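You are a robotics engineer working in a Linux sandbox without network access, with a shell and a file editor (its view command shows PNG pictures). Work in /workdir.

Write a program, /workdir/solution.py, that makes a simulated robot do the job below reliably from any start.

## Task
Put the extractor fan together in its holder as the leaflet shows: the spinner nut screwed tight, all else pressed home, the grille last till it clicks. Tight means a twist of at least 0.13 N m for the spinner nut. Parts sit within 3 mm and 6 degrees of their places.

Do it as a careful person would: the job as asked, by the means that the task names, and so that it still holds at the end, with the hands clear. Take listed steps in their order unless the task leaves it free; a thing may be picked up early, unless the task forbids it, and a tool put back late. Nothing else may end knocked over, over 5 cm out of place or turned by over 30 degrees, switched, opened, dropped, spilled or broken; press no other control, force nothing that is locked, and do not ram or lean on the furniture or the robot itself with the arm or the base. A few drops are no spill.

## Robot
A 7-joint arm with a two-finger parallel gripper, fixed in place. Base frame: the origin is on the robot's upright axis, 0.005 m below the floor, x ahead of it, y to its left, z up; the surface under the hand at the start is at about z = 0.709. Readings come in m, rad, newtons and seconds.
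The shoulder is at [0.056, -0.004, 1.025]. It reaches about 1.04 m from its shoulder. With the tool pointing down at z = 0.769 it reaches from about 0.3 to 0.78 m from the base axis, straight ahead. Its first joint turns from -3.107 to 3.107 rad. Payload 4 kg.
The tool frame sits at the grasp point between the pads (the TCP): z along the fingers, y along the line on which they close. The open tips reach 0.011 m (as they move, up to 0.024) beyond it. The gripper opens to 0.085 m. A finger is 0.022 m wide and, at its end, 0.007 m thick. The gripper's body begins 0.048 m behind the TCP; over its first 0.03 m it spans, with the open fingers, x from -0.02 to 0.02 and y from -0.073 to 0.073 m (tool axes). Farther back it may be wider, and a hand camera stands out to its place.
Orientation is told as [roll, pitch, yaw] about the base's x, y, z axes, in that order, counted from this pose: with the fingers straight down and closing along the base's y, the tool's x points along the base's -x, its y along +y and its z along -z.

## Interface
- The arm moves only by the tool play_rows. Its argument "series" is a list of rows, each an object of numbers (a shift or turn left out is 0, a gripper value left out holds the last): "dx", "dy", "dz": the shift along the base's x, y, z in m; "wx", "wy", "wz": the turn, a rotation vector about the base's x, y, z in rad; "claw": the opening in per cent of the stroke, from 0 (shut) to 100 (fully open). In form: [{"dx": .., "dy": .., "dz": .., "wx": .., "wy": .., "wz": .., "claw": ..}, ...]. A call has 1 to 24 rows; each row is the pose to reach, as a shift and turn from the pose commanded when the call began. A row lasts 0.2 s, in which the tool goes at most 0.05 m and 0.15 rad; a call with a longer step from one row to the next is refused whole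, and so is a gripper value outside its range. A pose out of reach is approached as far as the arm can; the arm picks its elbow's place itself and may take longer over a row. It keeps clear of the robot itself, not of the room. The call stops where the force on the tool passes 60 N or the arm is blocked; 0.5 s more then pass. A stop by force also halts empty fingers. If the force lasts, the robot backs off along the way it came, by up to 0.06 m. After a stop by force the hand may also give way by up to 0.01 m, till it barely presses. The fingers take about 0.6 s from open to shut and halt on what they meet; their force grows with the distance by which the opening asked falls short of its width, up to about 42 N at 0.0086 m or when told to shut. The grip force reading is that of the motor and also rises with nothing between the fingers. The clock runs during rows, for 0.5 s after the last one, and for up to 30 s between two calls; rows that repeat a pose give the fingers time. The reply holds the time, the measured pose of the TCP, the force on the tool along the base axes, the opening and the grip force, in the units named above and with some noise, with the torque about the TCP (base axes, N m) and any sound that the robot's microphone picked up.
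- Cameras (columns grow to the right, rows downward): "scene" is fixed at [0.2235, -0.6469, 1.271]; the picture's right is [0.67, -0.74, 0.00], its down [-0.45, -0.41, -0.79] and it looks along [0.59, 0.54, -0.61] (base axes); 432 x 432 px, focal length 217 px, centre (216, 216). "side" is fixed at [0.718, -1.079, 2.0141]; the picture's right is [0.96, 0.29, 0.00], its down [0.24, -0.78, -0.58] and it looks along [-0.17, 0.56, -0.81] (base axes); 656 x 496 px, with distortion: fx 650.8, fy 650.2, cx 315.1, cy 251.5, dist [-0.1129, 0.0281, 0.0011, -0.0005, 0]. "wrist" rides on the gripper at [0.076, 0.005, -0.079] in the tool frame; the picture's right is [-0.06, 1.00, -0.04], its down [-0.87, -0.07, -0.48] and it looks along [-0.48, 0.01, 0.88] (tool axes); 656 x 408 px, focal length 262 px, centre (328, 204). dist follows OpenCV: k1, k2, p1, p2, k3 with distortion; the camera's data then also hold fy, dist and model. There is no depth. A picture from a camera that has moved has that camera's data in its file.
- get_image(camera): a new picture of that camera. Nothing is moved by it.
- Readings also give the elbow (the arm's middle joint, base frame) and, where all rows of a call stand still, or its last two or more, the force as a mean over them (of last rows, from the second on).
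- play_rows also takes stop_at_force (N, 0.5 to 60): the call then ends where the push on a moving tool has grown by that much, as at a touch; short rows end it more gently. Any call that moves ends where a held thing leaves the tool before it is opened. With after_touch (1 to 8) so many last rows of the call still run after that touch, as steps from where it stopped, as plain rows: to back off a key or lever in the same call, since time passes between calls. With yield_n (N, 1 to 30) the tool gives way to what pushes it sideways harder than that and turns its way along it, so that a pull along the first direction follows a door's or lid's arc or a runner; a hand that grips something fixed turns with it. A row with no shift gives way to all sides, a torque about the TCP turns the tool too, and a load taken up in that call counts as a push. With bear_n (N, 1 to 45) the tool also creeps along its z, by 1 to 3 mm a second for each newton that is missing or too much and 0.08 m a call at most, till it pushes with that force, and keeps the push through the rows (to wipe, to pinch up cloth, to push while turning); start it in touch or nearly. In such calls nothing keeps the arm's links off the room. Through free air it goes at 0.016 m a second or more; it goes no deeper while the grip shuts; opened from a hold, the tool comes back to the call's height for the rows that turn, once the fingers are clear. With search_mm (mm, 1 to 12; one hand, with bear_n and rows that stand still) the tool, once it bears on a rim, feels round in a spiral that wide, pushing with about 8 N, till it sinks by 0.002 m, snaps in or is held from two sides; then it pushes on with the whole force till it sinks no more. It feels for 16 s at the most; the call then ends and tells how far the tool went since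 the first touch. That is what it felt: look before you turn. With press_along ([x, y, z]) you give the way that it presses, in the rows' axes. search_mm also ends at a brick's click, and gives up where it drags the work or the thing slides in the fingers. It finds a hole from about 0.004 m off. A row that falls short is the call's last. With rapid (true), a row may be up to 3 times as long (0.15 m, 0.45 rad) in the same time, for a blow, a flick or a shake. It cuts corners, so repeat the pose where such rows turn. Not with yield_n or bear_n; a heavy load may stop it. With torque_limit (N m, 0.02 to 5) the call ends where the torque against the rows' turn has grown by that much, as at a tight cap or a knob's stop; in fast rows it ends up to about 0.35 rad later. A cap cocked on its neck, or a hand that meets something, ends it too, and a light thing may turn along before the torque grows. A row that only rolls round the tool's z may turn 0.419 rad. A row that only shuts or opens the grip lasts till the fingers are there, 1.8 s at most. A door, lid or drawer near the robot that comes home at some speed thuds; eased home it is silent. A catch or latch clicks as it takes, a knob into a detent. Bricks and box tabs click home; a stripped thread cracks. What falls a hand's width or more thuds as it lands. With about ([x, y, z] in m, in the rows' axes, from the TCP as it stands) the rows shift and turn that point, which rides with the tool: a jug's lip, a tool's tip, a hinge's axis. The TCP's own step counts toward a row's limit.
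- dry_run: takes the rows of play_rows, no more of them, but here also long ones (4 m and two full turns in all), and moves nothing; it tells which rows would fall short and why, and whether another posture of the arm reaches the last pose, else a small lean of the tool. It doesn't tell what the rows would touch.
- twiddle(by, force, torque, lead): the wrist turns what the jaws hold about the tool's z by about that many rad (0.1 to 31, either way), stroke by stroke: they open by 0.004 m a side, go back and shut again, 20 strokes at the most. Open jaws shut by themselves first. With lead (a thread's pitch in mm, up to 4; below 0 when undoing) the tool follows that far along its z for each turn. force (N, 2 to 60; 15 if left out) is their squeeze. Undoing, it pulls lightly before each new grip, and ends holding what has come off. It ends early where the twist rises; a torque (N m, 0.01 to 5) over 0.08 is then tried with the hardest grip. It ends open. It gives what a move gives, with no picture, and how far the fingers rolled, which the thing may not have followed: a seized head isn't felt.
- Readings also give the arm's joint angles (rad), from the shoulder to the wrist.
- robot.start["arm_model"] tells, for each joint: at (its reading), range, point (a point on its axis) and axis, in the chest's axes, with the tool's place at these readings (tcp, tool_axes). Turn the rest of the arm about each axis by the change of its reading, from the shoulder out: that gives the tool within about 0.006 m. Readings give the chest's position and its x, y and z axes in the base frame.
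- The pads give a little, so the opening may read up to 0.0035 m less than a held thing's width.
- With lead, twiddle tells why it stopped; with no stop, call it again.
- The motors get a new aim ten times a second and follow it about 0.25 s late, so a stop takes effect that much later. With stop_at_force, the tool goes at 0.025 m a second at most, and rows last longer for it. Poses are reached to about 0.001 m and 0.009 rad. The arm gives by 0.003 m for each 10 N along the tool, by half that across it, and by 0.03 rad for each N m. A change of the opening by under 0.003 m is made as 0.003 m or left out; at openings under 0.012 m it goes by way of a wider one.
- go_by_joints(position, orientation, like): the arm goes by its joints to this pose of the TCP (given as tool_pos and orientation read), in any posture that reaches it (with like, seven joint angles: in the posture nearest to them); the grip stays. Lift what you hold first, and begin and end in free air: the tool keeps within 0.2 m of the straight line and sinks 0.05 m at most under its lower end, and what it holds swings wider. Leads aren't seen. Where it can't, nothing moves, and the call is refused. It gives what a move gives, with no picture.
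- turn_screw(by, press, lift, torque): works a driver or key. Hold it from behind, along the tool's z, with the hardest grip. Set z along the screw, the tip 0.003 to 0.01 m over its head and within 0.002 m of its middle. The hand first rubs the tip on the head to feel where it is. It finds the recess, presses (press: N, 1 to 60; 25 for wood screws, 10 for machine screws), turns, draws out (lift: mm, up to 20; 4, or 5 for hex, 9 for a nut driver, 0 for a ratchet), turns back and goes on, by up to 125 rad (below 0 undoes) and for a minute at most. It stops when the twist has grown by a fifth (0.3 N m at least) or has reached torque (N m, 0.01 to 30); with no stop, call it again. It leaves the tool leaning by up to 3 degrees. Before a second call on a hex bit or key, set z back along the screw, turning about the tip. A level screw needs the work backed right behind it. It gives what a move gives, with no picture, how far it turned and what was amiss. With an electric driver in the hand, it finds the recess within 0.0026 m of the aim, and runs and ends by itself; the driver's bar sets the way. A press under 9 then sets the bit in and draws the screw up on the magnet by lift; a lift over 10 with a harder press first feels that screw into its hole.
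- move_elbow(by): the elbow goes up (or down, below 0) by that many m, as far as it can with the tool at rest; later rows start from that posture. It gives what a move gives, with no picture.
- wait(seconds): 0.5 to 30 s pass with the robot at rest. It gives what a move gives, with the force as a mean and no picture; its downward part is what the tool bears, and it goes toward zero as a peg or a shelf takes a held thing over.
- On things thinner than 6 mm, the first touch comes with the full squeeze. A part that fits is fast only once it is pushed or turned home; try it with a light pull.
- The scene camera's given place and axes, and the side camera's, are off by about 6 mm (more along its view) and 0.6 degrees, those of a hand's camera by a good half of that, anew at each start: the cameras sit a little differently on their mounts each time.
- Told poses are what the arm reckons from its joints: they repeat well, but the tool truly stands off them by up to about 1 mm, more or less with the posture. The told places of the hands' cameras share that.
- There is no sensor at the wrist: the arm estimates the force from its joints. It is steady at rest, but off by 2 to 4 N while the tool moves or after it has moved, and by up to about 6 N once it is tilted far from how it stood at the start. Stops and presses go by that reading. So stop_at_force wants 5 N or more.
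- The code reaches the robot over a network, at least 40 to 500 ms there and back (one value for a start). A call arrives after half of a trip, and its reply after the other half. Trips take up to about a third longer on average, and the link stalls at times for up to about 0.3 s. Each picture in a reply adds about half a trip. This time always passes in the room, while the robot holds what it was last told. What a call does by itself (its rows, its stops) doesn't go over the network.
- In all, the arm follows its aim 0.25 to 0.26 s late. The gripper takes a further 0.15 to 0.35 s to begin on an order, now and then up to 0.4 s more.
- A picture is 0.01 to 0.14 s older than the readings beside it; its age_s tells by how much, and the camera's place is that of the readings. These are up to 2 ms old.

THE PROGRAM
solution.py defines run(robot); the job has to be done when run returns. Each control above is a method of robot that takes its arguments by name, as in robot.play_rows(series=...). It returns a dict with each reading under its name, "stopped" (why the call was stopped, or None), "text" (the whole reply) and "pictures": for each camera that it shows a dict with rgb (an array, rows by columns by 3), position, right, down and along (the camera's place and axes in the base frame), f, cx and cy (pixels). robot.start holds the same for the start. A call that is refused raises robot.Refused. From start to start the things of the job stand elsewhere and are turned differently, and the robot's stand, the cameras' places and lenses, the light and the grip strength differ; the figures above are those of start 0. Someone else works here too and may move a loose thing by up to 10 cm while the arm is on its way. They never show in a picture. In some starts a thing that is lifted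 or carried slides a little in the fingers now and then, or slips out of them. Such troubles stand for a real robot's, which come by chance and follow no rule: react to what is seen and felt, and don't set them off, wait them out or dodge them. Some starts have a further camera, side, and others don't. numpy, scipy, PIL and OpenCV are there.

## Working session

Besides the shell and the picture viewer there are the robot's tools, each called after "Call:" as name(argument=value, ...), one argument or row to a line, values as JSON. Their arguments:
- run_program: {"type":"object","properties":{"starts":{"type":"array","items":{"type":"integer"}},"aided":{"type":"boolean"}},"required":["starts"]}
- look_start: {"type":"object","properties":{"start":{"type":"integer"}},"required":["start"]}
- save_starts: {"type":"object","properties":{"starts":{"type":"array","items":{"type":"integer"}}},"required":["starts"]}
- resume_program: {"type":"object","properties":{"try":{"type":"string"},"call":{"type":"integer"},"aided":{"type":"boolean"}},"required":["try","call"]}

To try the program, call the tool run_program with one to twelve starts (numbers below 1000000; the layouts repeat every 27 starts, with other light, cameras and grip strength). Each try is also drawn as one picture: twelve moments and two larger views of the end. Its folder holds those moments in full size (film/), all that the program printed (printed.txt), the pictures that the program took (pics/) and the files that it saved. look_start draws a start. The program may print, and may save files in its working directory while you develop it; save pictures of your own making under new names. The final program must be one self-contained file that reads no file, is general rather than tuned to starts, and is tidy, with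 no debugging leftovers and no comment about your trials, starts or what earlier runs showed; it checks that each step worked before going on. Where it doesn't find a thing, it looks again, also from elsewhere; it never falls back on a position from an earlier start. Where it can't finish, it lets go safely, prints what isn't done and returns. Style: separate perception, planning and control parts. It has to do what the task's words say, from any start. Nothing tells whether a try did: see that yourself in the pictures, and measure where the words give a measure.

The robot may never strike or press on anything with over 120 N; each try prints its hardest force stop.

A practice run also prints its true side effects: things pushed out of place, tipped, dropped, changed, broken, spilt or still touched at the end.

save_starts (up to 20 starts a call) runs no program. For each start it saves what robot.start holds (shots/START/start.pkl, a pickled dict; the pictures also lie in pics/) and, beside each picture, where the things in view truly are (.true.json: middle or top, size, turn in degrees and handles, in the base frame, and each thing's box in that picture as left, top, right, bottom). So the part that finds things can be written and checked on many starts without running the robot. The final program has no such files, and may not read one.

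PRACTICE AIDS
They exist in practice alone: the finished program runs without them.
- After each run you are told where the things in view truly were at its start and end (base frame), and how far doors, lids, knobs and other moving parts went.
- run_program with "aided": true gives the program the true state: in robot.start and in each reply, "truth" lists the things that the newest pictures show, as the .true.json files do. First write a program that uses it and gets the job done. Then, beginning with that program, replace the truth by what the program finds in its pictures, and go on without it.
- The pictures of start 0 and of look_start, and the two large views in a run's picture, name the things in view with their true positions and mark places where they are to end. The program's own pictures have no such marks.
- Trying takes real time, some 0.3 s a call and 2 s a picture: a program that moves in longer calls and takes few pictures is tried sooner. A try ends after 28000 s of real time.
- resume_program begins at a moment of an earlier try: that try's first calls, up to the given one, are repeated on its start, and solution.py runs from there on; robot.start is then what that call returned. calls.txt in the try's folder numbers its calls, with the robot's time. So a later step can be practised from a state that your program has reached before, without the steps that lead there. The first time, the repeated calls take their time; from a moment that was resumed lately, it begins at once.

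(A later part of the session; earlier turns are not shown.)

```bash
cd /workdir && cat src/c3_parts.py src/d_planning.py
```

```text
# ======================================================================================
# Perception: the loose parts
# ======================================================================================

UPRIGHT, ON_SIDE, ON_END, ON_HEAD = np.eye(4), turn(X * np.pi / 2), turn(Y * np.pi / 2), turn(X * np.pi)
MARKED = (TIMER, TERMINAL)      # a label or screws tell their top
SEARCH_ORDER = (GRILLE, IMPELLER, TIMER, TERMINAL, NUT, MOTOR, CAPACITOR, SENSOR)
FAIR_LIKENESS = 0.25


@dataclass
class Scene:
    """What is known of the workplace."""
    kit: Kit
    housing: np.ndarray
    table: Table
    loose: dict = field(default_factory=dict)
    fitted: list = field(default_factory=list)

    def seat(self, part):
        return self.housing @ self.kit.seat(part)

    def holder_cloud(self, depth):
        return apply(self.housing, np.vstack(self.kit.block(HOLDER_HALF, HOLDER_HALF, -depth, 0).rings()))

    def poses(self):
        return {**self.loose, **{part: self.seat(part) for part in self.fitted}}

    def cloud(self, part):
        return apply(self.poses()[part], self.kit.shape(part).corners)

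    def place(self, part, pose):
        """The spot on the table under the part's middle."""
        return np.array([*apply(pose, self.kit.middle(part))[:2], self.table.level])


def likely_places(part, views, scene):
    """Spots on the table with a patch of the part's colour and about its size, the best first."""
    table, kit = scene.table, scene.kit
    covers = [scene.holder_cloud(PLATE_HEIGHT)] + [scene.cloud(other) for other in scene.loose if other is not part]
    cells = table.cells + 1.4 * kit.middle(part)
    tinted, seen = 0, 0
    for view in views:
        clear, pixels = view.behind(covers).clear, view.pixels(cells)
        tinted, seen = tinted + sample(view.tints[part.colours[0]] & clear, pixels), seen + sample(clear, pixels)
    share = np.float32(tinted / np.maximum(seen, 1) * grown(table.top, -2))
    size = (0.5 if part is GRILLE else 0.3) * kit.span(part) / table.CELL
    score = cv2.GaussianBlur(share, (0, 0), size) - cv2.GaussianBlur(share, (0, 0), 2.5 * size)
    score *= np.minimum(cv2.GaussianBlur(np.float32(table.bare), (0, 0), 2.5 * size + 3) / 0.45, 1) ** 2
    peaks = (score == cv2.dilate(score, np.ones((9, 9)))) & (score > 0.03)
    return table.cells[peaks][np.argsort(-score[peaks])]


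def rests_of(part):
    """The ways a part can lie, each with the turn after which it looks the same."""
    if part is GRILLE:
        return [(UPRIGHT, np.pi / 2)]
    if part is IMPELLER:
        return [(UPRIGHT, np.pi / 3), (ON_HEAD, np.pi / 3)]
    if part.symmetry:
        return [(UPRIGHT, np.pi), (ON_SIDE, np.pi), (ON_END, np.pi)]
    return [(UPRIGHT, 0), (ON_SIDE, 2 * np.pi)] + [(ON_HEAD, 0)] * (part is not MOTOR)


def likeness(part, kit, views, pose, offsets=np.zeros((1, 3))):
    """From 0 to 1, how much the views look like the part at the pose shifted by each offset."""
    shape = kit.shape(part)
    edges, paint, spill = ([np.zeros((1, len(offsets)))] for _ in range(3))
    for view in views:
        to_camera = view.to_camera @ pose

        def at(points, aside=0):
            moved = view.flatten(apply(to_camera, points)[:, None] + offsets @ view.camera[:3, :3]) + aside
            moved = np.clip(np.rint(moved), 0, np.array(view.clear.shape[::-1]) - 1).astype(int)
            return moved[..., 1], moved[..., 0]

        points, pixels, normals = view.outline(shape, to_camera)
        if len(points) < 8:
            continue
        directions = np.rint(np.arctan2(normals[:, 1], normals[:, 0]) * 8 / np.pi).astype(int) % 8
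        edges.append(view.edginess[(directions[:, None], *at(points))])
        beside = view.clear & ~grown(view.silhouette(shape.solids, pose), 2)
        for aside in (4 * normals, -4 * normals):
            outside = sample(beside, pixels + aside) > 0.5
            spill.append(view.tints[part.colours[0]][at(points[outside], aside[outside, None])])
        points, numbers = shape.visible_skin(inverse(to_camera)[:3, 3])
        plain = (part not in MARKED) | (points[:, 2] < 1.9 * kit.middle(part)[2])
        shown = plain & view.shows(view.pixels(apply(pose, points)))
        for number, colour in enumerate(part.colours):
            paint.append(view.tints[colour][at(points[shown & (np.minimum(numbers, len(part.colours) - 1) == number)])])
    edges, paint, spill = (np.vstack(shares).mean(0) for shares in (edges, paint, spill))
    return edges * (0.1 + 0.9 * paint) * (1 - 0.6 * spill)


def find_pose(part, kit, views, place, rounds=3):
    """The best fitting pose of the part resting near a place, and its likeness."""
    reach = max(13.5 * MM, 0.2 * kit.span(part))
    steps = np.arange(-reach, reach + MM, 1.5 * MM)
    offsets = np.array([(x, y, 0) for x in steps for y in steps])
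    fits = []
    for rest, period in rests_of(part):
        yaws = np.arange(0, period + 1e-6, min(4.5 * MM / kit.span(part), 0.25))
        poses = [kit.resting(part, turn(Z * yaw) @ rest, place) for yaw in yaws]
        scores = np.array([likeness(part, kit, views, pose, offsets) for pose in poses])
        best_yaw, best_offset = np.unravel_index(scores.argmax(), scores.shape)
        fits.append(refine_pose(part, kit, views, shift(offsets[best_offset]) @ poses[best_yaw]))
    pose, score = max(fits, key=lambda fit: fit[1])
    found = np.array([*apply(pose, kit.middle(part))[:2], place[2]])
    if rounds > 1 and norm(found - place) > 9 * MM:
        return find_pose(part, kit, views, found, rounds - 1)
    return pose, score


def refine_pose(part, kit, views, pose):
    """Slide and turn a resting part onto its edges in the views. Returns the pose and its likeness."""
    def moved(guess):
        return shift([*guess[:2], 0]) @ turned(pose, Z * guess[2], apply(pose, kit.middle(part)))

    spinning = part in (MOTOR, NUT, SENSOR) and abs(pose[2, 2]) > 0.5
    guess, _ = fit_edges(views, kit.shape(part), lambda guess, view: view.to_camera @ moved(guess),
                         (3 * MM, 3 * MM, 1e-6 if spinning else 0.1), (3, 2, 1.5))
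    return moved(guess), float(likeness(part, kit, views, moved(guess))[0])


def has_moved(part, kit, view, pose, tolerance):
    """Whether the view shows enough of the part's place to tell that it is not there."""
    pixels = view.pixels(apply(pose, kit.shape(part).edges[0]))
    if view.shows(pixels).mean() < 0.6:
        return False
    seen, score = refine_pose(part, kit, [view], pose)
    return score < 0.6 * FAIR_LIKENESS or norm(apply(seen, kit.middle(part)) - apply(pose, kit.middle(part))) > tolerance


def marking(part, kit, view, pose, normal):
    """How much the colour varies along a long face of a box, or None if the view misses that face."""
    half = kit.metres(part.body) / 2
    centre = kit.middle(part) + normal * half
    if unit(view.eye - apply(pose, centre)) @ pose[:3, :3] @ normal < 0.42:
        return None
    strip = [[centre + half * (along * X + across * np.cross(normal, X)) for across in (-0.25, 0, 0.25)]
             for along in np.linspace(-0.8, 0.8, 33)]
    pixels = view.pixels(apply(pose, strip))
    if not view.shows(pixels).all():
        return None
    colours = sample(view.smooth, pixels).mean(1)
    trend = np.polynomial.polynomial.polyvander(np.linspace(-1, 1, len(colours)), 1)
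    ripple = colours - trend @ np.linalg.lstsq(trend, colours, rcond=None)[0]
    return float(norm(ripple.std(0)) / (colours.mean() + 25))


def search_part(part, views, scene, expected=None):
    """The pose of a loose part anywhere in the views, or None. The expected place is tried first."""
    best, best_score = None, FAIR_LIKENESS
    for place in itertools.chain([] if expected is None else [expected], likely_places(part, views, scene)[:6]):
        showing = [view.behind([scene.holder_cloud(0)]) for view in views if view.shows(view.pixels([place]))[0]]
        nearest = sorted(showing, key=lambda view: norm(view.eye - place))[:3]
        pose, score = find_pose(part, scene.kit, nearest, place)
        if score > best_score:
            best, best_score = pose, score
        if best_score > 0.38:
            break
    return best


def marked_face(part, kit, views, pose):
    """The long face of a box that most likely is marked: the marking's strength, and the face's normal.

    A face that no view shows counts as faintly marked, the one on the table least so.
    """
    faces = []
    for normal in (Y, -Y, Z, -Z):
        strengths = [mark for view in views if (mark := marking(part, kit, view, pose, normal)) is not None]
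        faces.append((np.mean(strengths) if strengths else 0.07 + 0.015 * pose[2, :3] @ normal, normal))
    return max(faces, key=lambda face: face[0])


def right_way_up(part, scene, views, pose):
    """The box's pose with its z out of the marked face."""
    _, normal = marked_face(part, scene.kit, views, pose)
    attitude = pose @ frame(np.c_[X, np.cross(normal, X), normal])
    return refine_pose(part, scene.kit, views, scene.kit.resting(part, attitude, scene.place(part, pose)))[0]


def track_held(part, kit, view, held, on_table=False):
    """The pose in the tool frame of a part that may have slid between the pads, and its likeness."""
    pivot = shift((tip_reach(view.gap) - 0.006) * Z)

    def slid(motion, pose):
        return pivot @ nudge(motion) @ inverse(pivot) @ pose

    def refined(pose):
        spread = [2 * MM, 0.1 * MM, 0.01 * MM if on_table else 0.3 * MM,
                  0.001, 0.001 if on_table else 0.01, 0.02 if part in (GRILLE, IMPELLER) else 0.001]
        motion, _ = fit_edges([view], kit.shape(part), lambda guess, _: view.to_camera @ view.tool @ slid(guess, pose), spread)
        return slid(motion, pose), float(likeness(part, kit, [view], view.tool @ slid(motion, pose))[0])

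    unmoved = refined(held)
    if on_table:
        return unmoved
    slides = np.array([(x, 0, z) for x in np.arange(-9, 9.1) for z in np.arange(-3, 12.1)]) * MM
    poses = [slid([0, 0, 0, 0, pitch, 0], held) for pitch in np.arange(-0.42, 0.43, 0.06)]
    scores = np.array([likeness(part, kit, [view], view.tool @ pose, slides @ view.tool[:3, :3].T) for pose in poses])
    best_pitch, best_slide = np.unravel_index(scores.argmax(), scores.shape)
    moved = refined(shift(slides[best_slide]) @ poses[best_pitch])
    return moved if moved[1] > 1.15 * unmoved[1] else unmoved


def track_housing(scene, view, covers=()):
    """The housing's pose by a view; it has some play in its holder."""
    view = view.behind([*covers, *(scene.cloud(part) for part in scene.fitted)])

    def moved(guess):
        return scene.housing @ shift([*guess[:2], 0]) @ turn(Z * guess[2])

    guess, support = fit_edges([view], scene.kit.housing, lambda guess, _: view.to_camera @ moved(guess), (0.3 * MM, 0.3 * MM, 0.003))
    return moved(guess) if support > 0.45 else scene.housing


# ======================================================================================
# Planning
# ======================================================================================

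SIGHT = np.array([-np.sin(0.35), 0, np.cos(0.35)])      # from the camera past the fingertips, in tool axes
HOVER = 0.055


@dataclass
class Move:
    """Take a part with the tool at the hold (in the part's frame) and bring it to the target pose."""
    hold: np.ndarray
    width: float
    opening: float
    target: np.ndarray
    mounts: bool = False


def lifted(pose, rise):
    return shift(rise * Z) @ pose


def flips_needed(pose):
    return round(angle_between(pose[:3, 2], Z) / (np.pi / 2))


class Planner:
    """Chooses poses for looking, gripping and putting down that are in reach and touch nothing."""

    def __init__(self, kinematics, scene, eye):
        self.kinematics, self.scene, self.eye = kinematics, scene, eye
        self.map_backdrop()

    def map_backdrop(self):
        """Take whatever large thing hides the table behind the holder, like the leaflet, as a steep slope."""
        scene, table = self.scene, self.scene.table
        blind = ~table.bare & (apply(inverse(table.frame), table.cells)[..., 1] > HOLDER_HALF * scene.kit.wide)
        if GRILLE in scene.loose:
            blind &= scene.kit.shape(GRILLE).distance(apply(inverse(scene.loose[GRILLE]), table.cells)) > 0.012
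        blind = grown(grown(blind, -9), 10)
        self.backdrop = np.minimum(2.2 * table.CELL * np.cumsum(blind, 0), 0.42) * blind

    @property
    def travel_level(self):
        """The height over which nothing stands but the backdrop."""
        return self.scene.housing[2, 3] + 22 * self.scene.kit.tall + 0.018

    def clearance(self, points, poses):
        """Each point's distance, up to 3 cm, from table, backdrop, housing and parts at the poses."""
        scene = self.scene
        room = np.minimum(points[:, 2] - scene.table.level - scene.table.values(self.backdrop, points), 0.03)
        things = [(scene.kit.housing, scene.housing)] + [(scene.kit.shape(part), poses[part]) for part in poses]
        for shape, pose in things:
            local = (points - pose[:3, 3]) @ pose[:3, :3]
            near = ((local > shape.corners.min(0) - 0.03) & (local < shape.corners.max(0) + 0.03)).all(1)
            if near.any():
                room[near] = np.minimum(room[near], shape.distance(local[near]))
        return room

    def hand_fits(self, tool, gap, poses, margin=0.0):
        points, room = hand_points(round(gap / MM))
        return bool((self.clearance(apply(tool, points), poses) > room + margin).all())

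    def reaches(self, tool, rise):
        return all(self.kinematics.posture(lifted(tool, height)) is not None for height in (0, rise))

    def way(self, joints, goal, gap, load=None):
        """Postures that lead from the joint angles to the goal pose, with the hand and its load clear."""
        end, poses = self.kinematics.posture(goal), self.scene.poses()
        if end is None:
            raise Setback("a pose is out of reach")

        def room(angles):
            points = hand_points(round(gap / MM))[0]
            points = points if load is None else np.vstack([points, load])
            return self.clearance(apply(self.kinematics.tool_at(angles), points), poses).min()

        needed, ways = min(0.015, room(joints) - 0.003, room(end) - 0.003), []
        for shares, rise in (((), 0), ((0.5,), 0.04), ((0, 1), 0.05), ((0, 0.5, 1), 0.1), ((0, 0.3, 0.7, 1), 0.17)):
            stops = [joints] + [self.kinematics.raised(joints + s * (end - joints), rise) for s in shares] + [end]
            postures = [angles for leg in zip(stops, stops[1:]) for angles in self.kinematics.route(*leg)]
            path = [angles for a, b in zip([joints] + postures, postures)
                    for angles in np.linspace(a, b, 3 + int(np.abs(b - a) @ (30, 30, 15, 20, 10, 10, 4)))]
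            ways.append((min(map(room, path)), postures))
            if ways[-1][0] > needed:
                break
        return max(ways, key=lambda way: way[0])[1]

    def viewpoint(self, target, direction, distance, joints, yaws=None):
        """A tool pose from which the camera sees the target from about that direction and distance."""
        options = []
        for yaw, pitch in itertools.product(np.arange(24) * np.pi / 12 if yaws is None else yaws, np.arange(-0.5, 0.85, 0.1)):
            axes = tool_axes(yaw, pitch)
            sight, eye = axes[:3, :3] @ SIGHT, axes[:3, :3] @ self.eye
            lowest = apply(axes, hand_points(85)[0])[:, 2].min()
            length = max(distance, (self.travel_level - lowest + eye[2] - target[2]) / -sight[2])
            tool = shift(target - length * sight - eye) @ axes
            if (angles := self.kinematics.posture(tool)) is not None:
                cost = angle_between(sight, direction) + 0.04 * np.abs(angles - joints).sum() + length - distance
                options.append((cost, tool, target - np.outer(np.arange(0.02, 0.2, 0.01), sight)))
        for _, tool, ray in sorted(options, key=lambda option: option[0]):
            hidden = self.scene.kit.housing.distance(apply(inverse(self.scene.housing), ray)).min() < 0.01
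            if not hidden and self.hand_fits(tool, FULL_GAP, self.scene.poses(), 0.008):
                return tool
        raise Setback("there is no way to look at it")

    def next_move(self, part, least_restagings=0):
        """The first of the fewest moves that get a loose part into its seat."""
        seatings = self.seatings(part)

        def first_move(pose, restagings):
            if flips_needed(pose) > restagings:
                return None
            if restagings == 0:
                return self.mounting(part, pose, seatings)
            moves = itertools.islice(self.restagings(part, pose, flips_needed(pose) == restagings), 60)
            return next((move for move in moves if first_move(move.target, restagings - 1)), None)

        for count in range(least_restagings, 4):
            if best := first_move(self.scene.loose[part], count):
                return best
        raise Setback("there is no way to take it")

    def opening(self, part, pose, hold, width, plays=(0.018, 0.011, 0.006)):
        """The widest gap at which the hand has room round the part at the pose, or None."""
        poses = {**self.scene.poses(), part: pose}
        gaps = (min(width + play, FULL_GAP) for play in plays)
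        return next((gap for gap in gaps if self.hand_fits(pose @ hold, gap, poses)), None)

    def seats_well(self, part, seat, hold, width):
        rise = self.travel_level - seat[2, 3]
        return self.reaches(seat @ hold, rise) and self.opening(part, seat, hold, width, [0.007]) is not None

    def seatings(self, part):
        """The holds and seat poses of the plainest kind that works: straight down across the part, if it can."""
        kit, boxy = self.scene.kit, part.symmetry == 2
        seats = [self.scene.seat(part) @ turn(Z * angle) for angle in np.linspace(0, 2 * np.pi, part.symmetry or 12, endpoint=False)]
        for lean, lengthwise in itertools.product((0, 0.15, 0.3, 0.45) if part is not NUT else [0], range(1 + boxy)):
            width = (part.body[0] if lengthwise else part.hold_width) * kit.wide
            tips = part.hold_above * kit.tall + 2.2 * MM + PAD_HALF_WIDTH * np.sin(lean)
            holds = [shift(tips * Z) @ tool_axes(step * np.pi / 12, pitch) @ shift(-tip_reach(width) * Z)
                     for step in range(6 * lengthwise, 24, 12 if boxy else 1) for pitch in {lean, -lean}]
            if any(self.seats_well(part, seats[0], hold, width) for hold in holds):
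                return [(hold, width, seat) for hold in holds for seat in seats]
        raise Setback("the hand cannot get to its seat")

    def mounting(self, part, pose, seatings):
        """The move of an upright part to its seat in which the hand turns least, or None."""
        def cost(seating):
            tools = pose @ seating[0], seating[2] @ seating[0]
            first, last = (wrap(heading(tool[:, 0]) - self.kinematics.azimuth(tool[:, 3])) for tool in tools)
            return 1.5 * abs(first - last) + abs(last)

        openings = {}
        for hold, width, seat in sorted(seatings, key=cost):
            if id(hold) not in openings:
                openings[id(hold)] = self.reaches(pose @ hold, HOVER) and self.opening(part, pose, hold, width)
            if openings[id(hold)] and self.seats_well(part, seat, hold, width):
                return Move(hold, width, openings[id(hold)], seat, mounts=True)
        return None

    def pinches(self, part, pose):
        """Ways to close the fingers level on the resting part: the direction, the width, and how far off its middle."""
        sizes, middle = self.scene.kit.metres(part.body), np.zeros(3)
        if part.symmetry == 2:
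            level = [k for k in range(3) if abs(pose[2, k]) < 0.5]
            return [(sign * pose[:3, k], sizes[k], share * sizes[0] * X) for k in level for sign in (1, -1)
                    for share in ((0, 0.33, -0.33) if k and 0 in level else [0])]
        if flips_needed(pose) == 1:
            ways = [(unit(np.cross(pose[:3, 2], Z)), sizes[0], middle)]
            ways += [(pose[:3, 2], sizes[2], pose[2, :3] * 0.015 * (part is MOTOR))]
            return [(sign * across, width, aside) for across, width, aside in ways for sign in (1, -1)]
        width = part.hold_width * self.scene.kit.wide if part is GRILLE else sizes[0]
        return [(turn(Z * k * np.pi / 6)[:3, 0], width, middle) for k in range(12)]

    def hold_for(self, part, axes, width, aside, ups):
        """The hold with those axes in the part's frame, as deep as the fingertips may go with each way up."""
        kit = self.scene.kit
        tips = kit.middle(part) + aside + 0.007 * axes[:, 2]
        for up in ups:
            floor = part.hold_above * kit.tall if part in (IMPELLER, GRILLE) else (kit.shape(part).corners @ up).min()
            least = floor + 2 * MM + PAD_HALF_WIDTH * abs(axes[:, 0] @ up) + (width / 2 + 0.013) * abs(axes[:, 1] @ up)
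            tips = tips + up * max(0.0, least - tips @ up)
        return frame(axes, tips - tip_reach(width) * axes[:, 2])

    def restagings(self, part, pose, flipping):
        """Moves that put the part on a free spot, if flipping a quarter turn nearer to upright; the best first."""
        grips = []
        for (across, width, aside), side in itertools.product(self.pinches(part, pose), (1, -1)):
            attitude = turn(-side * flipping * across * np.pi / 2) @ pose
            on_end = part.symmetry == 2 and abs(attitude[2, 0]) > 0.5
            if flipping and (flips_needed(attitude) >= flips_needed(pose) or on_end):
                continue
            rolls = [0] if flipping or part in (IMPELLER, GRILLE) else (0, 0.13, -0.13, 0.26, -0.26)
            pitches = (0.48, 0.62, 0.95, 1.09) if flipping else (0, 0.2, 0.35, 0.5, 0.65, 0.8, 0.95, 1.1)
            for pitch, roll in itertools.product(pitches, rolls):
                axes = inverse(pose) @ turn(roll * np.cross(across, Z)) @ tool_axes(heading(across) - np.pi / 2, side * pitch)
                hold = self.hold_for(part, axes[:3, :3], width, aside, (pose[2, :3], attitude[2, :3]))
                grips.append((pitch + 8 * abs(roll) + 4 * width + 30 * norm(aside), hold, width, attitude))
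        for _, hold, width, attitude in sorted(grips, key=lambda grip: grip[0]):
            if self.reaches(pose @ hold, HOVER) and (opening := self.opening(part, pose, hold, width)):
                for target in itertools.islice(self.set_downs(part, attitude, hold, width, pose @ hold), 20):
                    yield Move(hold, width, opening, target)

    def barest_spot(self):
        """The spot in easy reach that is farthest from anything that is not table."""
        table = self.scene.table
        easy = np.abs(norm(table.cells[..., :2] - self.kinematics.shoulder[:2]) - 0.48) < 0.11
        room = cv2.distanceTransform(np.uint8(grown(grown(table.empty, 1), -1)), cv2.DIST_L2, 3)
        return table.cells[easy][room[easy].argmax()]

    def free_spots(self, part, near):
        """Spots on the table in easy reach with room round them, the best first."""
        scene, table = self.scene, self.scene.table
        cells = table.cells[::5, ::5].reshape(-1, 3)
        inland = cv2.distanceTransform(np.uint8(table.top & (self.backdrop == 0)), cv2.DIST_L2, 3)
        things = [(scene.kit.housing, scene.housing)]
        things += [(scene.kit.shape(other), pose) for other, pose in scene.loose.items() if other is not part]
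        room = np.min([shape.distance(apply(inverse(pose), cells + 0.008 * Z)) for shape, pose in things], 0)
        room = np.minimum(room, table.values(inland, cells) * table.CELL) - scene.kit.span(part)
        radius = norm(cells[:, :2] - self.kinematics.shoulder[:2])
        costs = norm(cells[:, :2] - near[:2]) + 5 * np.maximum(0.06 - room, 0) + 3 * np.maximum(abs(radius - 0.5) - 0.1, 0)
        spots = []
        for index in np.argsort(costs):
            if room[index] > 0.012 and len(spots) < 8 and all(norm(cells[index] - spot) > 0.05 for spot in spots):
                spots.append(cells[index])
        return spots

    def set_downs(self, part, attitude, hold, width, tool):
        """Poses on the table in that attitude, but for the yaw, to which the part can go from the tool pose."""
        start = self.kinematics.posture(tool)
        for spot in self.free_spots(part, tool[:3, 3]):
            targets = [self.scene.kit.resting(part, turn(Z * k * np.pi / 6) @ attitude, spot) for k in range(12)]
            targets = [target for target in targets if self.reaches(target @ hold, HOVER)]
            if start is not None:
                targets.sort(key=lambda target: np.abs(self.kinematics.posture(target @ hold) - start).sum())
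            yield from (target for target in targets if self.opening(part, target, hold, width, [0.014]))
```

```bash
cd /workdir && cat src/e_control.py src/f_job.py dev/trace.py dev/build.sh
```

```text
# ======================================================================================
# Control
# ======================================================================================

class Arm:
    """Motions of the arm and the fingers, with the newest readings."""

    def __init__(self, robot):
        self.robot = robot
        self.kinematics = Kinematics(robot.start)
        self.sounds = []
        self.held_gap = None
        self.read(robot.start)
        self.camera = inverse(self.pose) @ camera_of(robot.start["pictures"]["wrist"])

    def read(self, reply):
        axes = Rotation.from_euler("xyz", reply["orientation"]).as_matrix()
        self.pose = frame(axes, reply["tool_pos"]) @ TOOL_DOWN
        self.joints = np.array(reply["joint angles"])
        self.force = np.array(reply["force"])
        self.gap = reply["finger_gap"]
        self.stopped = reply["stopped"]
        self.sounds += re.findall(r"heard: (.*)", reply["text"])

    def call(self, control, **arguments):
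        try:
            reply = getattr(self.robot, control)(**arguments)
        except self.robot.Refused as refusal:
            raise Setback(f"{control} was refused: {refusal}") from None
        self.read(reply)
        if self.held_gap and self.gap < min(0.4 * self.held_gap, self.held_gap - 3 * MM):
            self.held_gap = None
            raise Setback("it left the fingers")
        return reply

    def move_by(self, offset=(0, 0, 0), rotvec=(0, 0, 0), step=0.035, turn_step=0.12, gap=None, **options):
        """Go in a straight line, at a step per row. Tells whether something stopped the move."""
        motion = np.r_[offset, rotvec]
        count = max(1, int(np.ceil(max(norm(motion[:3]) / step, norm(motion[3:]) / turn_step))))
        claw = {} if gap is None else {"claw": float(np.clip(100 * gap / FULL_GAP, 0, 100))}
        for done in range(0, count, 24):
            rows = [dict(zip(("dx", "dy", "dz", "wx", "wy", "wz"), (motion * (row + 1) / count).tolist()), **claw)
                    for row in range(min(24, count - done))]
            self.call("play_rows", series=rows, **options)
            if self.stopped:
                return True
        return False

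    def move_to(self, target, share=1.0, **options):
        offset, rotvec = target[:3, 3] - self.pose[:3, 3], rotvec_of(target @ inverse(self.pose))
        return self.move_by(share * offset, share * rotvec, **options)

    def expect_at(self, target, tolerance=0.004):
        distance, angle = apart(self.pose, target)
        if distance > tolerance or angle > 0.06:
            raise Setback(f"the hand ended {distance / MM:.0f} mm short of its aim")

    def settle_at(self, target, tolerance=0.35 * MM):
        """Close in on a pose in free air. Small moves overshoot, so each goes part of the way."""
        for _ in range(4):
            if norm(self.pose[:2, 3] - target[:2, 3]) < tolerance and apart(self.pose, target)[1] < 0.008:
                return
            self.move_to(target, share=0.5 if apart(self.pose, target)[0] < 2 * MM else 1.0)

    def swing(self, postures, target):
        """Go by the joints through the postures; the last of them is that of the target pose."""
        for angles in postures:
            pose = target if angles is postures[-1] else self.kinematics.tool_at(angles)
            orientation = Rotation.from_matrix((pose @ TOOL_DOWN)[:3, :3]).as_euler("xyz")
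            self.call("go_by_joints", position=pose[:3, 3].tolist(), orientation=orientation.tolist(),
                      like=angles.tolist())
            self.expect_at(pose, 0.02)

    def feel_down(self, depth, force=6, step=0.002):
        """Go down until something pushes back that hard. Tells whether anything did."""
        return self.move_by(-depth * Z, step=step, stop_at_force=force)

    def feel_round(self, push, radius_mm):
        """Bear down and feel round in a spiral for a hole."""
        self.call("play_rows", series=[{"dz": 0.0}] * 2, bear_n=push, search_mm=radius_mm)

    def ease_off(self, unloaded):
        """Give way to what pushes on the hand, until the force is near its unloaded reading."""
        for _ in range(5):
            push = self.force - unloaded
            if norm(push) < 5:
                return
            self.move_by(push * (0.15 * MM, 0.15 * MM, 0.35 * MM))

    def set_gap(self, gap):
        self.held_gap = None
        self.move_by(gap=gap)

    def grip(self, width):
        """Shut the fingers on something of about that width."""
        self.set_gap(0)
        if abs(self.gap - width) > max(2.5 * MM, 0.12 * width):
            raise Setback(f"the fingers shut to {self.gap / MM:.1f} mm instead of {width / MM:.1f} mm")
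        self.held_gap = self.gap

    def picture(self):
        return self.robot.get_image(camera="wrist")["pictures"]["wrist"]


# ======================================================================================
# The job
# ======================================================================================

def slanted(towards, angle):
    """A line of sight that leans from straight down towards a level direction."""
    return np.sin(angle) * unit(towards * [1, 1, 0]) - np.cos(angle) * Z


class Scout:
    """Moves the camera about, and keeps the scene up to date."""

    def __init__(self, arm):
        self.arm, self.tuning = arm, Tuning()
        self.scene = self.planner = None
        self.overviews = []

    def look(self):
        return View(self.arm.picture(), self.arm.pose, self.arm.gap, self.tuning)

    def travel(self, target, load=None):
        self.arm.swing(self.planner.way(self.arm.joints, target, self.arm.gap, load), target)

    def look_at(self, target, direction, distance, yaws=None):
        self.travel(self.planner.viewpoint(target, direction, distance, self.arm.joints, yaws))
        return self.look()

    def rebuild(self, housing, kit, error=np.eye(4)):
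        """Set the scene up anew for a pose and scale of the housing and a further error of the camera."""
        moved = Tuning(self.tuning.mount @ error)
        self.tuning = learn_colours([view.retuned(moved) for view in self.overviews], housing, kit)
        self.overviews = [view.retuned(self.tuning) for view in self.overviews]
        table = Table(housing, housing[2, 3] - PLATE_HEIGHT * kit.tall, self.overviews)
        self.scene = Scene(kit, housing, table)
        self.planner = Planner(self.arm.kinematics, self.scene, self.arm.camera[:3, 3])

    def overlook(self, azimuth, height):
        """Look down from that height, as far out as the arm easily gets."""
        kinematics = self.arm.kinematics
        poses = (shift([*kinematics.shoulder[:2], height]) @ turn(Z * azimuth) @ shift(radius * X) @ tool_axes(np.pi, 0.4)
                 for radius in np.arange(0.5, 0.3, -0.02))
        pose = next((pose for pose in poses if kinematics.posture(pose) is not None), None)
        if pose is not None:
            self.arm.swing(kinematics.route(self.arm.joints, kinematics.posture(pose)), pose)
        return self.look()

    def find_housing(self):
        """Sweep round until the housing shows, then place it from two sides."""
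        first_height = self.arm.pose[2, 3]
        level = first_height - 0.27
        for rise, azimuth in itertools.product((0, 0.07), (-0.3, 0.4, -1.0, 1.1, 0.05, -0.65, 0.75, -1.6, 1.7)):
            view = self.overlook(azimuth, first_height + rise)
            if (pixels := spot_housing(view, level)) is not None:
                bearing = self.arm.kinematics.azimuth(view.on_level(pixels, level).mean(0))
                self.overviews = [view] + [self.overlook(bearing + aside, first_height + rise) for aside in (-0.17, 0.17)]
                if found := triangulate_housing(self.overviews, level):
                    housing, wide, error = found
                    return self.rebuild(housing, Kit(wide, wide), error)
        raise Setback("the housing is nowhere to be seen")

    def survey(self, depth=-0.09):
        """Views of the table from end to end."""
        table = self.scene.table
        return [self.look_at(apply(table.frame, (x, depth, 0)), -Z, 0.38) for x in (-0.44, -0.22, 0, 0.22, 0.44)]

    def touch(self, point, margin):
        """The height of the surface at about that point, as the shut fingertips feel it."""
        arm = self.arm
        poses = (shift(point) @ tool_axes(arm.kinematics.azimuth(point) + np.pi + yaw) @ shift(-tip_reach(0) * Z)
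                 for yaw in (0, 1.5, -1.5))
        pose = max(poses, key=lambda pose: self.planner.hand_fits(lifted(pose, 0.005), 0, {}))
        above = lifted(pose, self.planner.travel_level - point[2])
        self.travel(above)
        arm.move_to(lifted(pose, margin))
        if not arm.feel_down(2 * margin):
            raise Setback("the fingertips met no surface")
        height = arm.pose[2, 3] - tip_reach(0)
        arm.move_to(above)
        return height

    def measure_workplace(self):
        """Find housing, table and camera error from views all round, and the heights by touch."""
        self.find_housing()
        self.overviews += self.survey()
        self.rebuild(self.scene.housing, self.scene.kit)
        middle, close = self.scene.housing[:3, 3], []
        for spin, pitch, distance in ((-2.2, 0, 0.19), (-1.1, 0.5, 0.14), (0, 0, 0.15), (1.1, -0.1, 0.19), (2.2, 0.4, 0.14)):
            yaw = self.arm.kinematics.azimuth(middle) + np.pi + spin
            close.append(self.look_at(middle, tool_axes(yaw, pitch)[:3, :3] @ SIGHT, distance, [yaw]))
        housing, wide, error = triangulate_housing(self.overviews[:3] + close, middle[2])
        self.rebuild(housing, Kit(wide, wide), error)

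        def fit(level_spread, tall_spread):
            views = self.overviews[:3] + [view.retuned(self.tuning) for view in close]
            self.rebuild(*calibrate(views, self.scene.housing, self.scene.kit, level_spread, tall_spread))

        fit(5 * MM, 0.1)
        housing, kit = self.scene.housing, self.scene.kit
        self.arm.set_gap(0)
        plate = self.touch(apply(housing, kit.metres((50, -55, 0))), 0.008)
        table = self.touch(self.planner.barest_spot(), 0.025)
        self.arm.set_gap(FULL_GAP)
        self.rebuild(lifted(housing, plate - housing[2, 3]), Kit(kit.wide, (plate - table) / PLATE_HEIGHT))
        fit(0.001 * MM, 0.00001)
        self.search(self.overviews[3:])
        self.planner.map_backdrop()

    def search(self, views):
        """Find the parts that are missing in the views."""
        for part in SEARCH_ORDER:
            if part not in self.scene.poses() and (pose := search_part(part, views, self.scene)) is not None:
                self.scene.loose[part] = pose

    def review(self, view):
        """Follow the loose parts that the view shows to be no longer where they were."""
        scene, view = self.scene, view.behind([self.scene.holder_cloud(0)])
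        for part, pose in scene.loose.items():
            if has_moved(part, scene.kit, view, pose, 8 * MM):
                found = search_part(part, [view], scene, scene.place(part, pose))
                scene.loose[part] = pose if found is None else found

    def locate(self, part):
        """A view from over the part: where it was, or else wherever a new survey finds it."""
        scene = self.scene
        for depth in (None, -0.14, 0.0):
            if depth is not None:
                self.search(self.survey(depth))
            if part in scene.loose:
                place = scene.place(part, scene.loose.pop(part))
                view = self.look_at(place, -Z, 0.26)
                self.review(view)
                if (pose := search_part(part, [view], scene, place)) is not None:
                    scene.loose[part] = pose
                    return view
        raise Setback("it is nowhere to be seen")

    def inspect(self, part):
        """Find out exactly how the part lies. Returns the views of it."""
        scene, kit = self.scene, self.scene.kit
        self.arm.set_gap(FULL_GAP)
        views = [self.locate(part).behind([scene.holder_cloud(0)])]
        pose = scene.loose[part]
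        middle = apply(pose, kit.middle(part))
        sides = [scene.housing[:3, 3] - middle + 0.2 * (middle - self.arm.kinematics.shoulder)]
        if part in MARKED:
            sides = [sign * pose[:3, k] for k in (1, 2) for sign in (1, -1) if abs(pose[2, k]) < 0.5]
        for side in sides:
            views.append(self.look_at(middle, slanted(side, 0.75 if part in MARKED else 0.5), max(0.2, 2.3 * kit.span(part)))
                         .behind([scene.holder_cloud(0)]))
            pose, score = find_pose(part, kit, views, scene.place(part, pose))
            if part in MARKED and marked_face(part, kit, views, pose)[0] > 0.14:
                break
        if any(has_moved(part, kit, view, pose, 4 * MM) for view in views):
            raise Setback("it moved while being looked at")
        scene.loose[part] = right_way_up(part, scene, views, pose) if part in MARKED else pose
        return views


class Fitter:
    """Takes the parts, stands them up where needed, and fits them."""

    def __init__(self, arm, scout):
        self.arm, self.scout, self.scene, self.planner = arm, scout, scout.scene, scout.planner
        self.kit = self.scene.kit
        self.held = None        # the pose of the part in the tool frame

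    def install(self, part):
        """Bring the part home, trying afresh after setbacks."""
        move = None
        for _ in range(12):
            try:
                views = self.scout.inspect(part)
                move = self.planner.next_move(part)
                self.pick(part, move, views)
                if move.mounts:
                    return self.mount(part, move)
                self.put_down(part, move.target)
            except Setback as setback:
                print(f"{part.name}: {setback}; trying again")
                self.let_go(part, move)
        raise Setback(f"the {part.name} could not be fitted")

    def pick(self, part, move, views):
        arm, scene = self.arm, self.scene
        pose = scene.loose[part]
        arm.set_gap(move.opening)
        self.scout.travel(lifted(pose @ move.hold, HOVER))
        view = self.scout.look().behind([scene.holder_cloud(0)])
        if has_moved(part, self.kit, view, pose, 3 * MM):
            raise Setback("it is no longer where it was")
        pose, _ = refine_pose(part, self.kit, views + [view], pose)
        arm.move_to(pose @ move.hold, step=0.005, stop_at_force=10)
        arm.expect_at(pose @ move.hold, 3 * MM)
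        arm.grip(move.width)
        del scene.loose[part]
        self.held = shift(apply(inverse(arm.pose), (pose @ move.hold)[:3, 3]) * [1, 0, 1]) @ inverse(move.hold)
        if move.mounts:
            self.held, _ = track_held(part, self.kit, self.scout.look(), self.held, on_table=True)
        arm.move_by(HOVER * Z, step=0.015)

    def carry(self, part, target, rise):
        """Bring the part over the target pose, and see how it sits in the fingers there. Returns the view."""
        load = apply(self.held, self.kit.shape(part).edges[0][::3])
        self.scout.travel(lifted(target @ inverse(self.held), rise), load)
        view = self.scout.look()
        self.held, _ = track_held(part, self.kit, view, self.held)
        return view

    def put_down(self, part, target):
        arm = self.arm
        self.carry(part, target, HOVER)
        arm.move_to(lifted(target @ inverse(self.held), 0.03), step=0.015)
        arm.feel_down(0.022, force=8, step=0.005) or arm.feel_down(0.0085)
        self.scene.loose[part] = target
        self.release(0.014, HOVER)

    def release(self, play, rise):
        self.arm.set_gap(self.arm.gap + play)
        self.arm.move_by(rise * Z, step=0.02)

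    def let_go(self, part, move):
        """Get the hand empty and clear after a setback."""
        arm = self.arm
        if arm.held_gap:
            try:
                arm.move_by(HOVER * Z, step=0.015)
                for target in self.planner.set_downs(part, move.target, inverse(self.held), move.width, arm.pose):
                    return self.put_down(part, target)
            except Setback as setback:
                print(f"{part.name}: {setback}")
        self.release(0.007, max(0.0, self.planner.travel_level + 0.03 - arm.pose[2, 3]))

    def mount(self, part, move):
        arm, scene = self.arm, self.scene
        seat = inverse(scene.housing) @ move.target
        view = self.carry(part, move.target, self.planner.travel_level - move.target[2, 3])
        if part is not GRILLE:
            scene.housing = track_housing(scene, view, [apply(arm.pose @ self.held, self.kit.shape(part).corners)])
        home = scene.housing @ seat @ inverse(self.held)
        mouth = part.entry * self.kit.tall
        arm.move_to(lifted(home, mouth + 5 * MM), step=0.012)
        arm.settle_at(lifted(home, mouth + 5 * MM))
        arm.sounds.clear()
        if part is NUT:
            self.screw_on(home, mouth)
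        else:
            self.push_in(home, mouth)
        self.release(0.007, self.planner.travel_level + 0.03 - arm.pose[2, 3])
        self.check_seated(part, scene.housing @ seat)
        scene.fitted.append(part)

    def push_in(self, home, mouth):
        arm, unloaded = self.arm, self.arm.force
        arm.feel_down(mouth + 6 * MM, force=7)
        if arm.pose[2, 3] - home[2, 3] > mouth - 2.5 * MM:
            arm.feel_round(12, 4)
            arm.ease_off(unloaded)
        if arm.pose[2, 3] - home[2, 3] > mouth - 2 * MM:
            raise Setback("it did not find its way in")
        for force in (16, 30, 44):
            if any("snap" in sound for sound in arm.sounds):
                break
            arm.feel_down(arm.pose[2, 3] - home[2, 3] + 0.7 * MM * force, force, step=0.0012)
        arm.ease_off(unloaded)

    def screw_on(self, home, mouth):
        arm = self.arm
        arm.feel_down(mouth + 5 * MM)
        for _ in range(7):
            arm.held_gap = None
            arm.call("twiddle", by=25, force=20, torque=0.2, lead=1.25)
            if arm.stopped:
                break
        arm.move_to(shift(home[:3, 3]) @ frame(arm.pose[:3, :3]))
        arm.set_gap(0)
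        arm.move_by(rotvec=-0.6 * Z, turn_step=0.03, torque_limit=0.45)

    def check_seated(self, part, seat):
        view = self.scout.look()
        refine_pose(part, self.kit, [view], seat)


def run(robot):
    arm = Arm(robot)
    scout = Scout(arm)
    try:
        scout.measure_workplace()
        fitter = Fitter(arm, scout)
        for part in LEAFLET_ORDER:
            fitter.install(part)
    except Setback as setback:
        fitted = scout.scene.fitted if scout.scene else []
        print(f"Stopped, as {setback}. Not fitted:", ", ".join(part.name for part in LEAFLET_ORDER if part not in fitted))
    else:
        print("The fan is assembled.")


# ---------------- dev trace (not part of the final program) ----------------
import pickle as _pk, time as _tm, traceback as _tb
_NAME={MOTOR:'fan motor',IMPELLER:'impeller',NUT:'spinner nut',TIMER:'timer module',TERMINAL:'terminal block',CAPACITOR:'capacitor',SENSOR:'humidity sensor',GRILLE:'front grille'}
_LOG=[]; _S=dict(part=None,truth={})
def _r(x,k=1,n=1): return np.round(np.asarray(x,float)*k,n).tolist()
class _Tap:
    def __init__(s,robot): s.r=robot; s.start=robot.start; s.Refused=robot.Refused
    def __getattr__(s,name):
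        def f(**kw):
            try: d=getattr(s.r,name)(**kw)
            except s.Refused as e: _LOG.append((name,kw,str(e))); print('   .%d'%len(_LOG),name,'REFUSED',e); raise
            _LOG.append((name,kw,d)); n=len(_LOG)
            if name=='get_image':
                t=[t for t in d.get('truth',[]) if t['name']==_NAME.get(_S['part'])]
                print('   .%d pic'%n,*[(x['centre'],x['yaw'],x['tilt']) for x in t])
            else:
                o={k:v for k,v in kw.items() if k not in('series','position','orientation','like')}
                if 'series' in kw: l=kw['series'][-1]; o['d']=_r([l.get(k,0) for k in('dx','dy','dz')],1e3)
                print('   .%d'%n,name[:4],o or '','t%.0f'%d['time'],_r(d['tool_pos'],1e3),_r(d['orientation'],1,2),'F',_r(d['force'],1,0),'g%.1f'%(d['finger_gap']*1e3),(d['stopped'] or '')[:70],*re.findall('heard: .*',d['text']))
            return d
        return f
def _wrap(owner,name,before=None,after=None):
    old=getattr(owner,name) if owner else globals()[name]
    def f(*a,**k):
        if before: before(*a,**k)
        r=old(*a,**k)
        if after: after(r,*a,**k)
        return r
    setattr(owner,name,f) if owner else globals().__setitem__(name,f)
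def _inst(s,part): _S['part']=part; print('==',part.name,'call',len(_LOG),'cpu %.0f'%_tm.process_time())
_wrap(Fitter,'install',_inst)
_wrap(Scout,'measure_workplace',None,lambda r,s:print('SCENE',_r(s.scene.housing[:3,3],1e3),_r(heading(s.scene.housing[:,0]),57.3),_r([s.scene.kit.wide,s.scene.kit.tall],1e3,3),'zt',_r(s.scene.table.level,1e3),'mount',_r(s.tuning.mount[:3,3],1e3),'missing',[p.name for p in LEAFLET_ORDER if p not in s.scene.loose]))
_wrap(Planner,'next_move',None,lambda m,s,p,*a:print(' PLAN',_r(apply(s.scene.loose[p],s.scene.kit.metres((0,0,p.height/2))),1e3),'flips',flips_needed(s.scene.loose[p]),'mount' if m.mounts else ('to',_r(m.target[:2,3],1e3,0),flips_needed(m.target)),'pitch',_r(angle_between((s.scene.loose[p]@m.hold)[:3,2],-Z),57.3,0),'w',_r([m.width,m.opening],1e3)))
_wrap(None,'track_held',None,lambda r,p,k,v,h,**kw:print(' HELD d',_r(apply(r[0],k.middle(p))-apply(h,k.middle(p)),1e3),_r(rotvec_of(r[0]@inverse(h)),57.3),'s%.2f'%r[1]))
_wrap(None,'track_housing',None,lambda r,s,*a:print(' HOUSE d',_r((r-s.housing)[:2,3],1e3),_r(rotvec_of(r@inverse(s.housing))[2],57.3,2)))
_wrap(None,'marked_face',None,lambda r,p,k,vs,pose:print(' MARK',[(_r(pose[2,:3]@n,1,0),[round(m,3) for v in vs if (m:=marking(p,k,v,pose,n)) is not None]) for n in (Y,-Y,Z,-Z)]))
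_wrap(None,'has_moved',None,lambda r,p,k,v,pose,*a:r and print(' MOVED',p.name,'s%.2f'%refine_pose(p,k,[v],pose)[1]))
_run=run
def run(robot):
    try: _run(_Tap(robot))
    except Exception: print(_tb.format_exc())
    print('END calls',len(_LOG),'cpu %.0f'%_tm.process_time())
    if type(robot).__name__!='Replay': _pk.dump((dict(robot.start),_LOG),open('log.pkl','wb'))
#!/bin/bash
# build.sh [final]
cd /workdir; if [ "$1" = final ]; then cat src/*.py > solution.py; else cat src/*.py dev/trace.py > solution.py; fi; python3 -B -c "import solution" && wc -l solution.py
```

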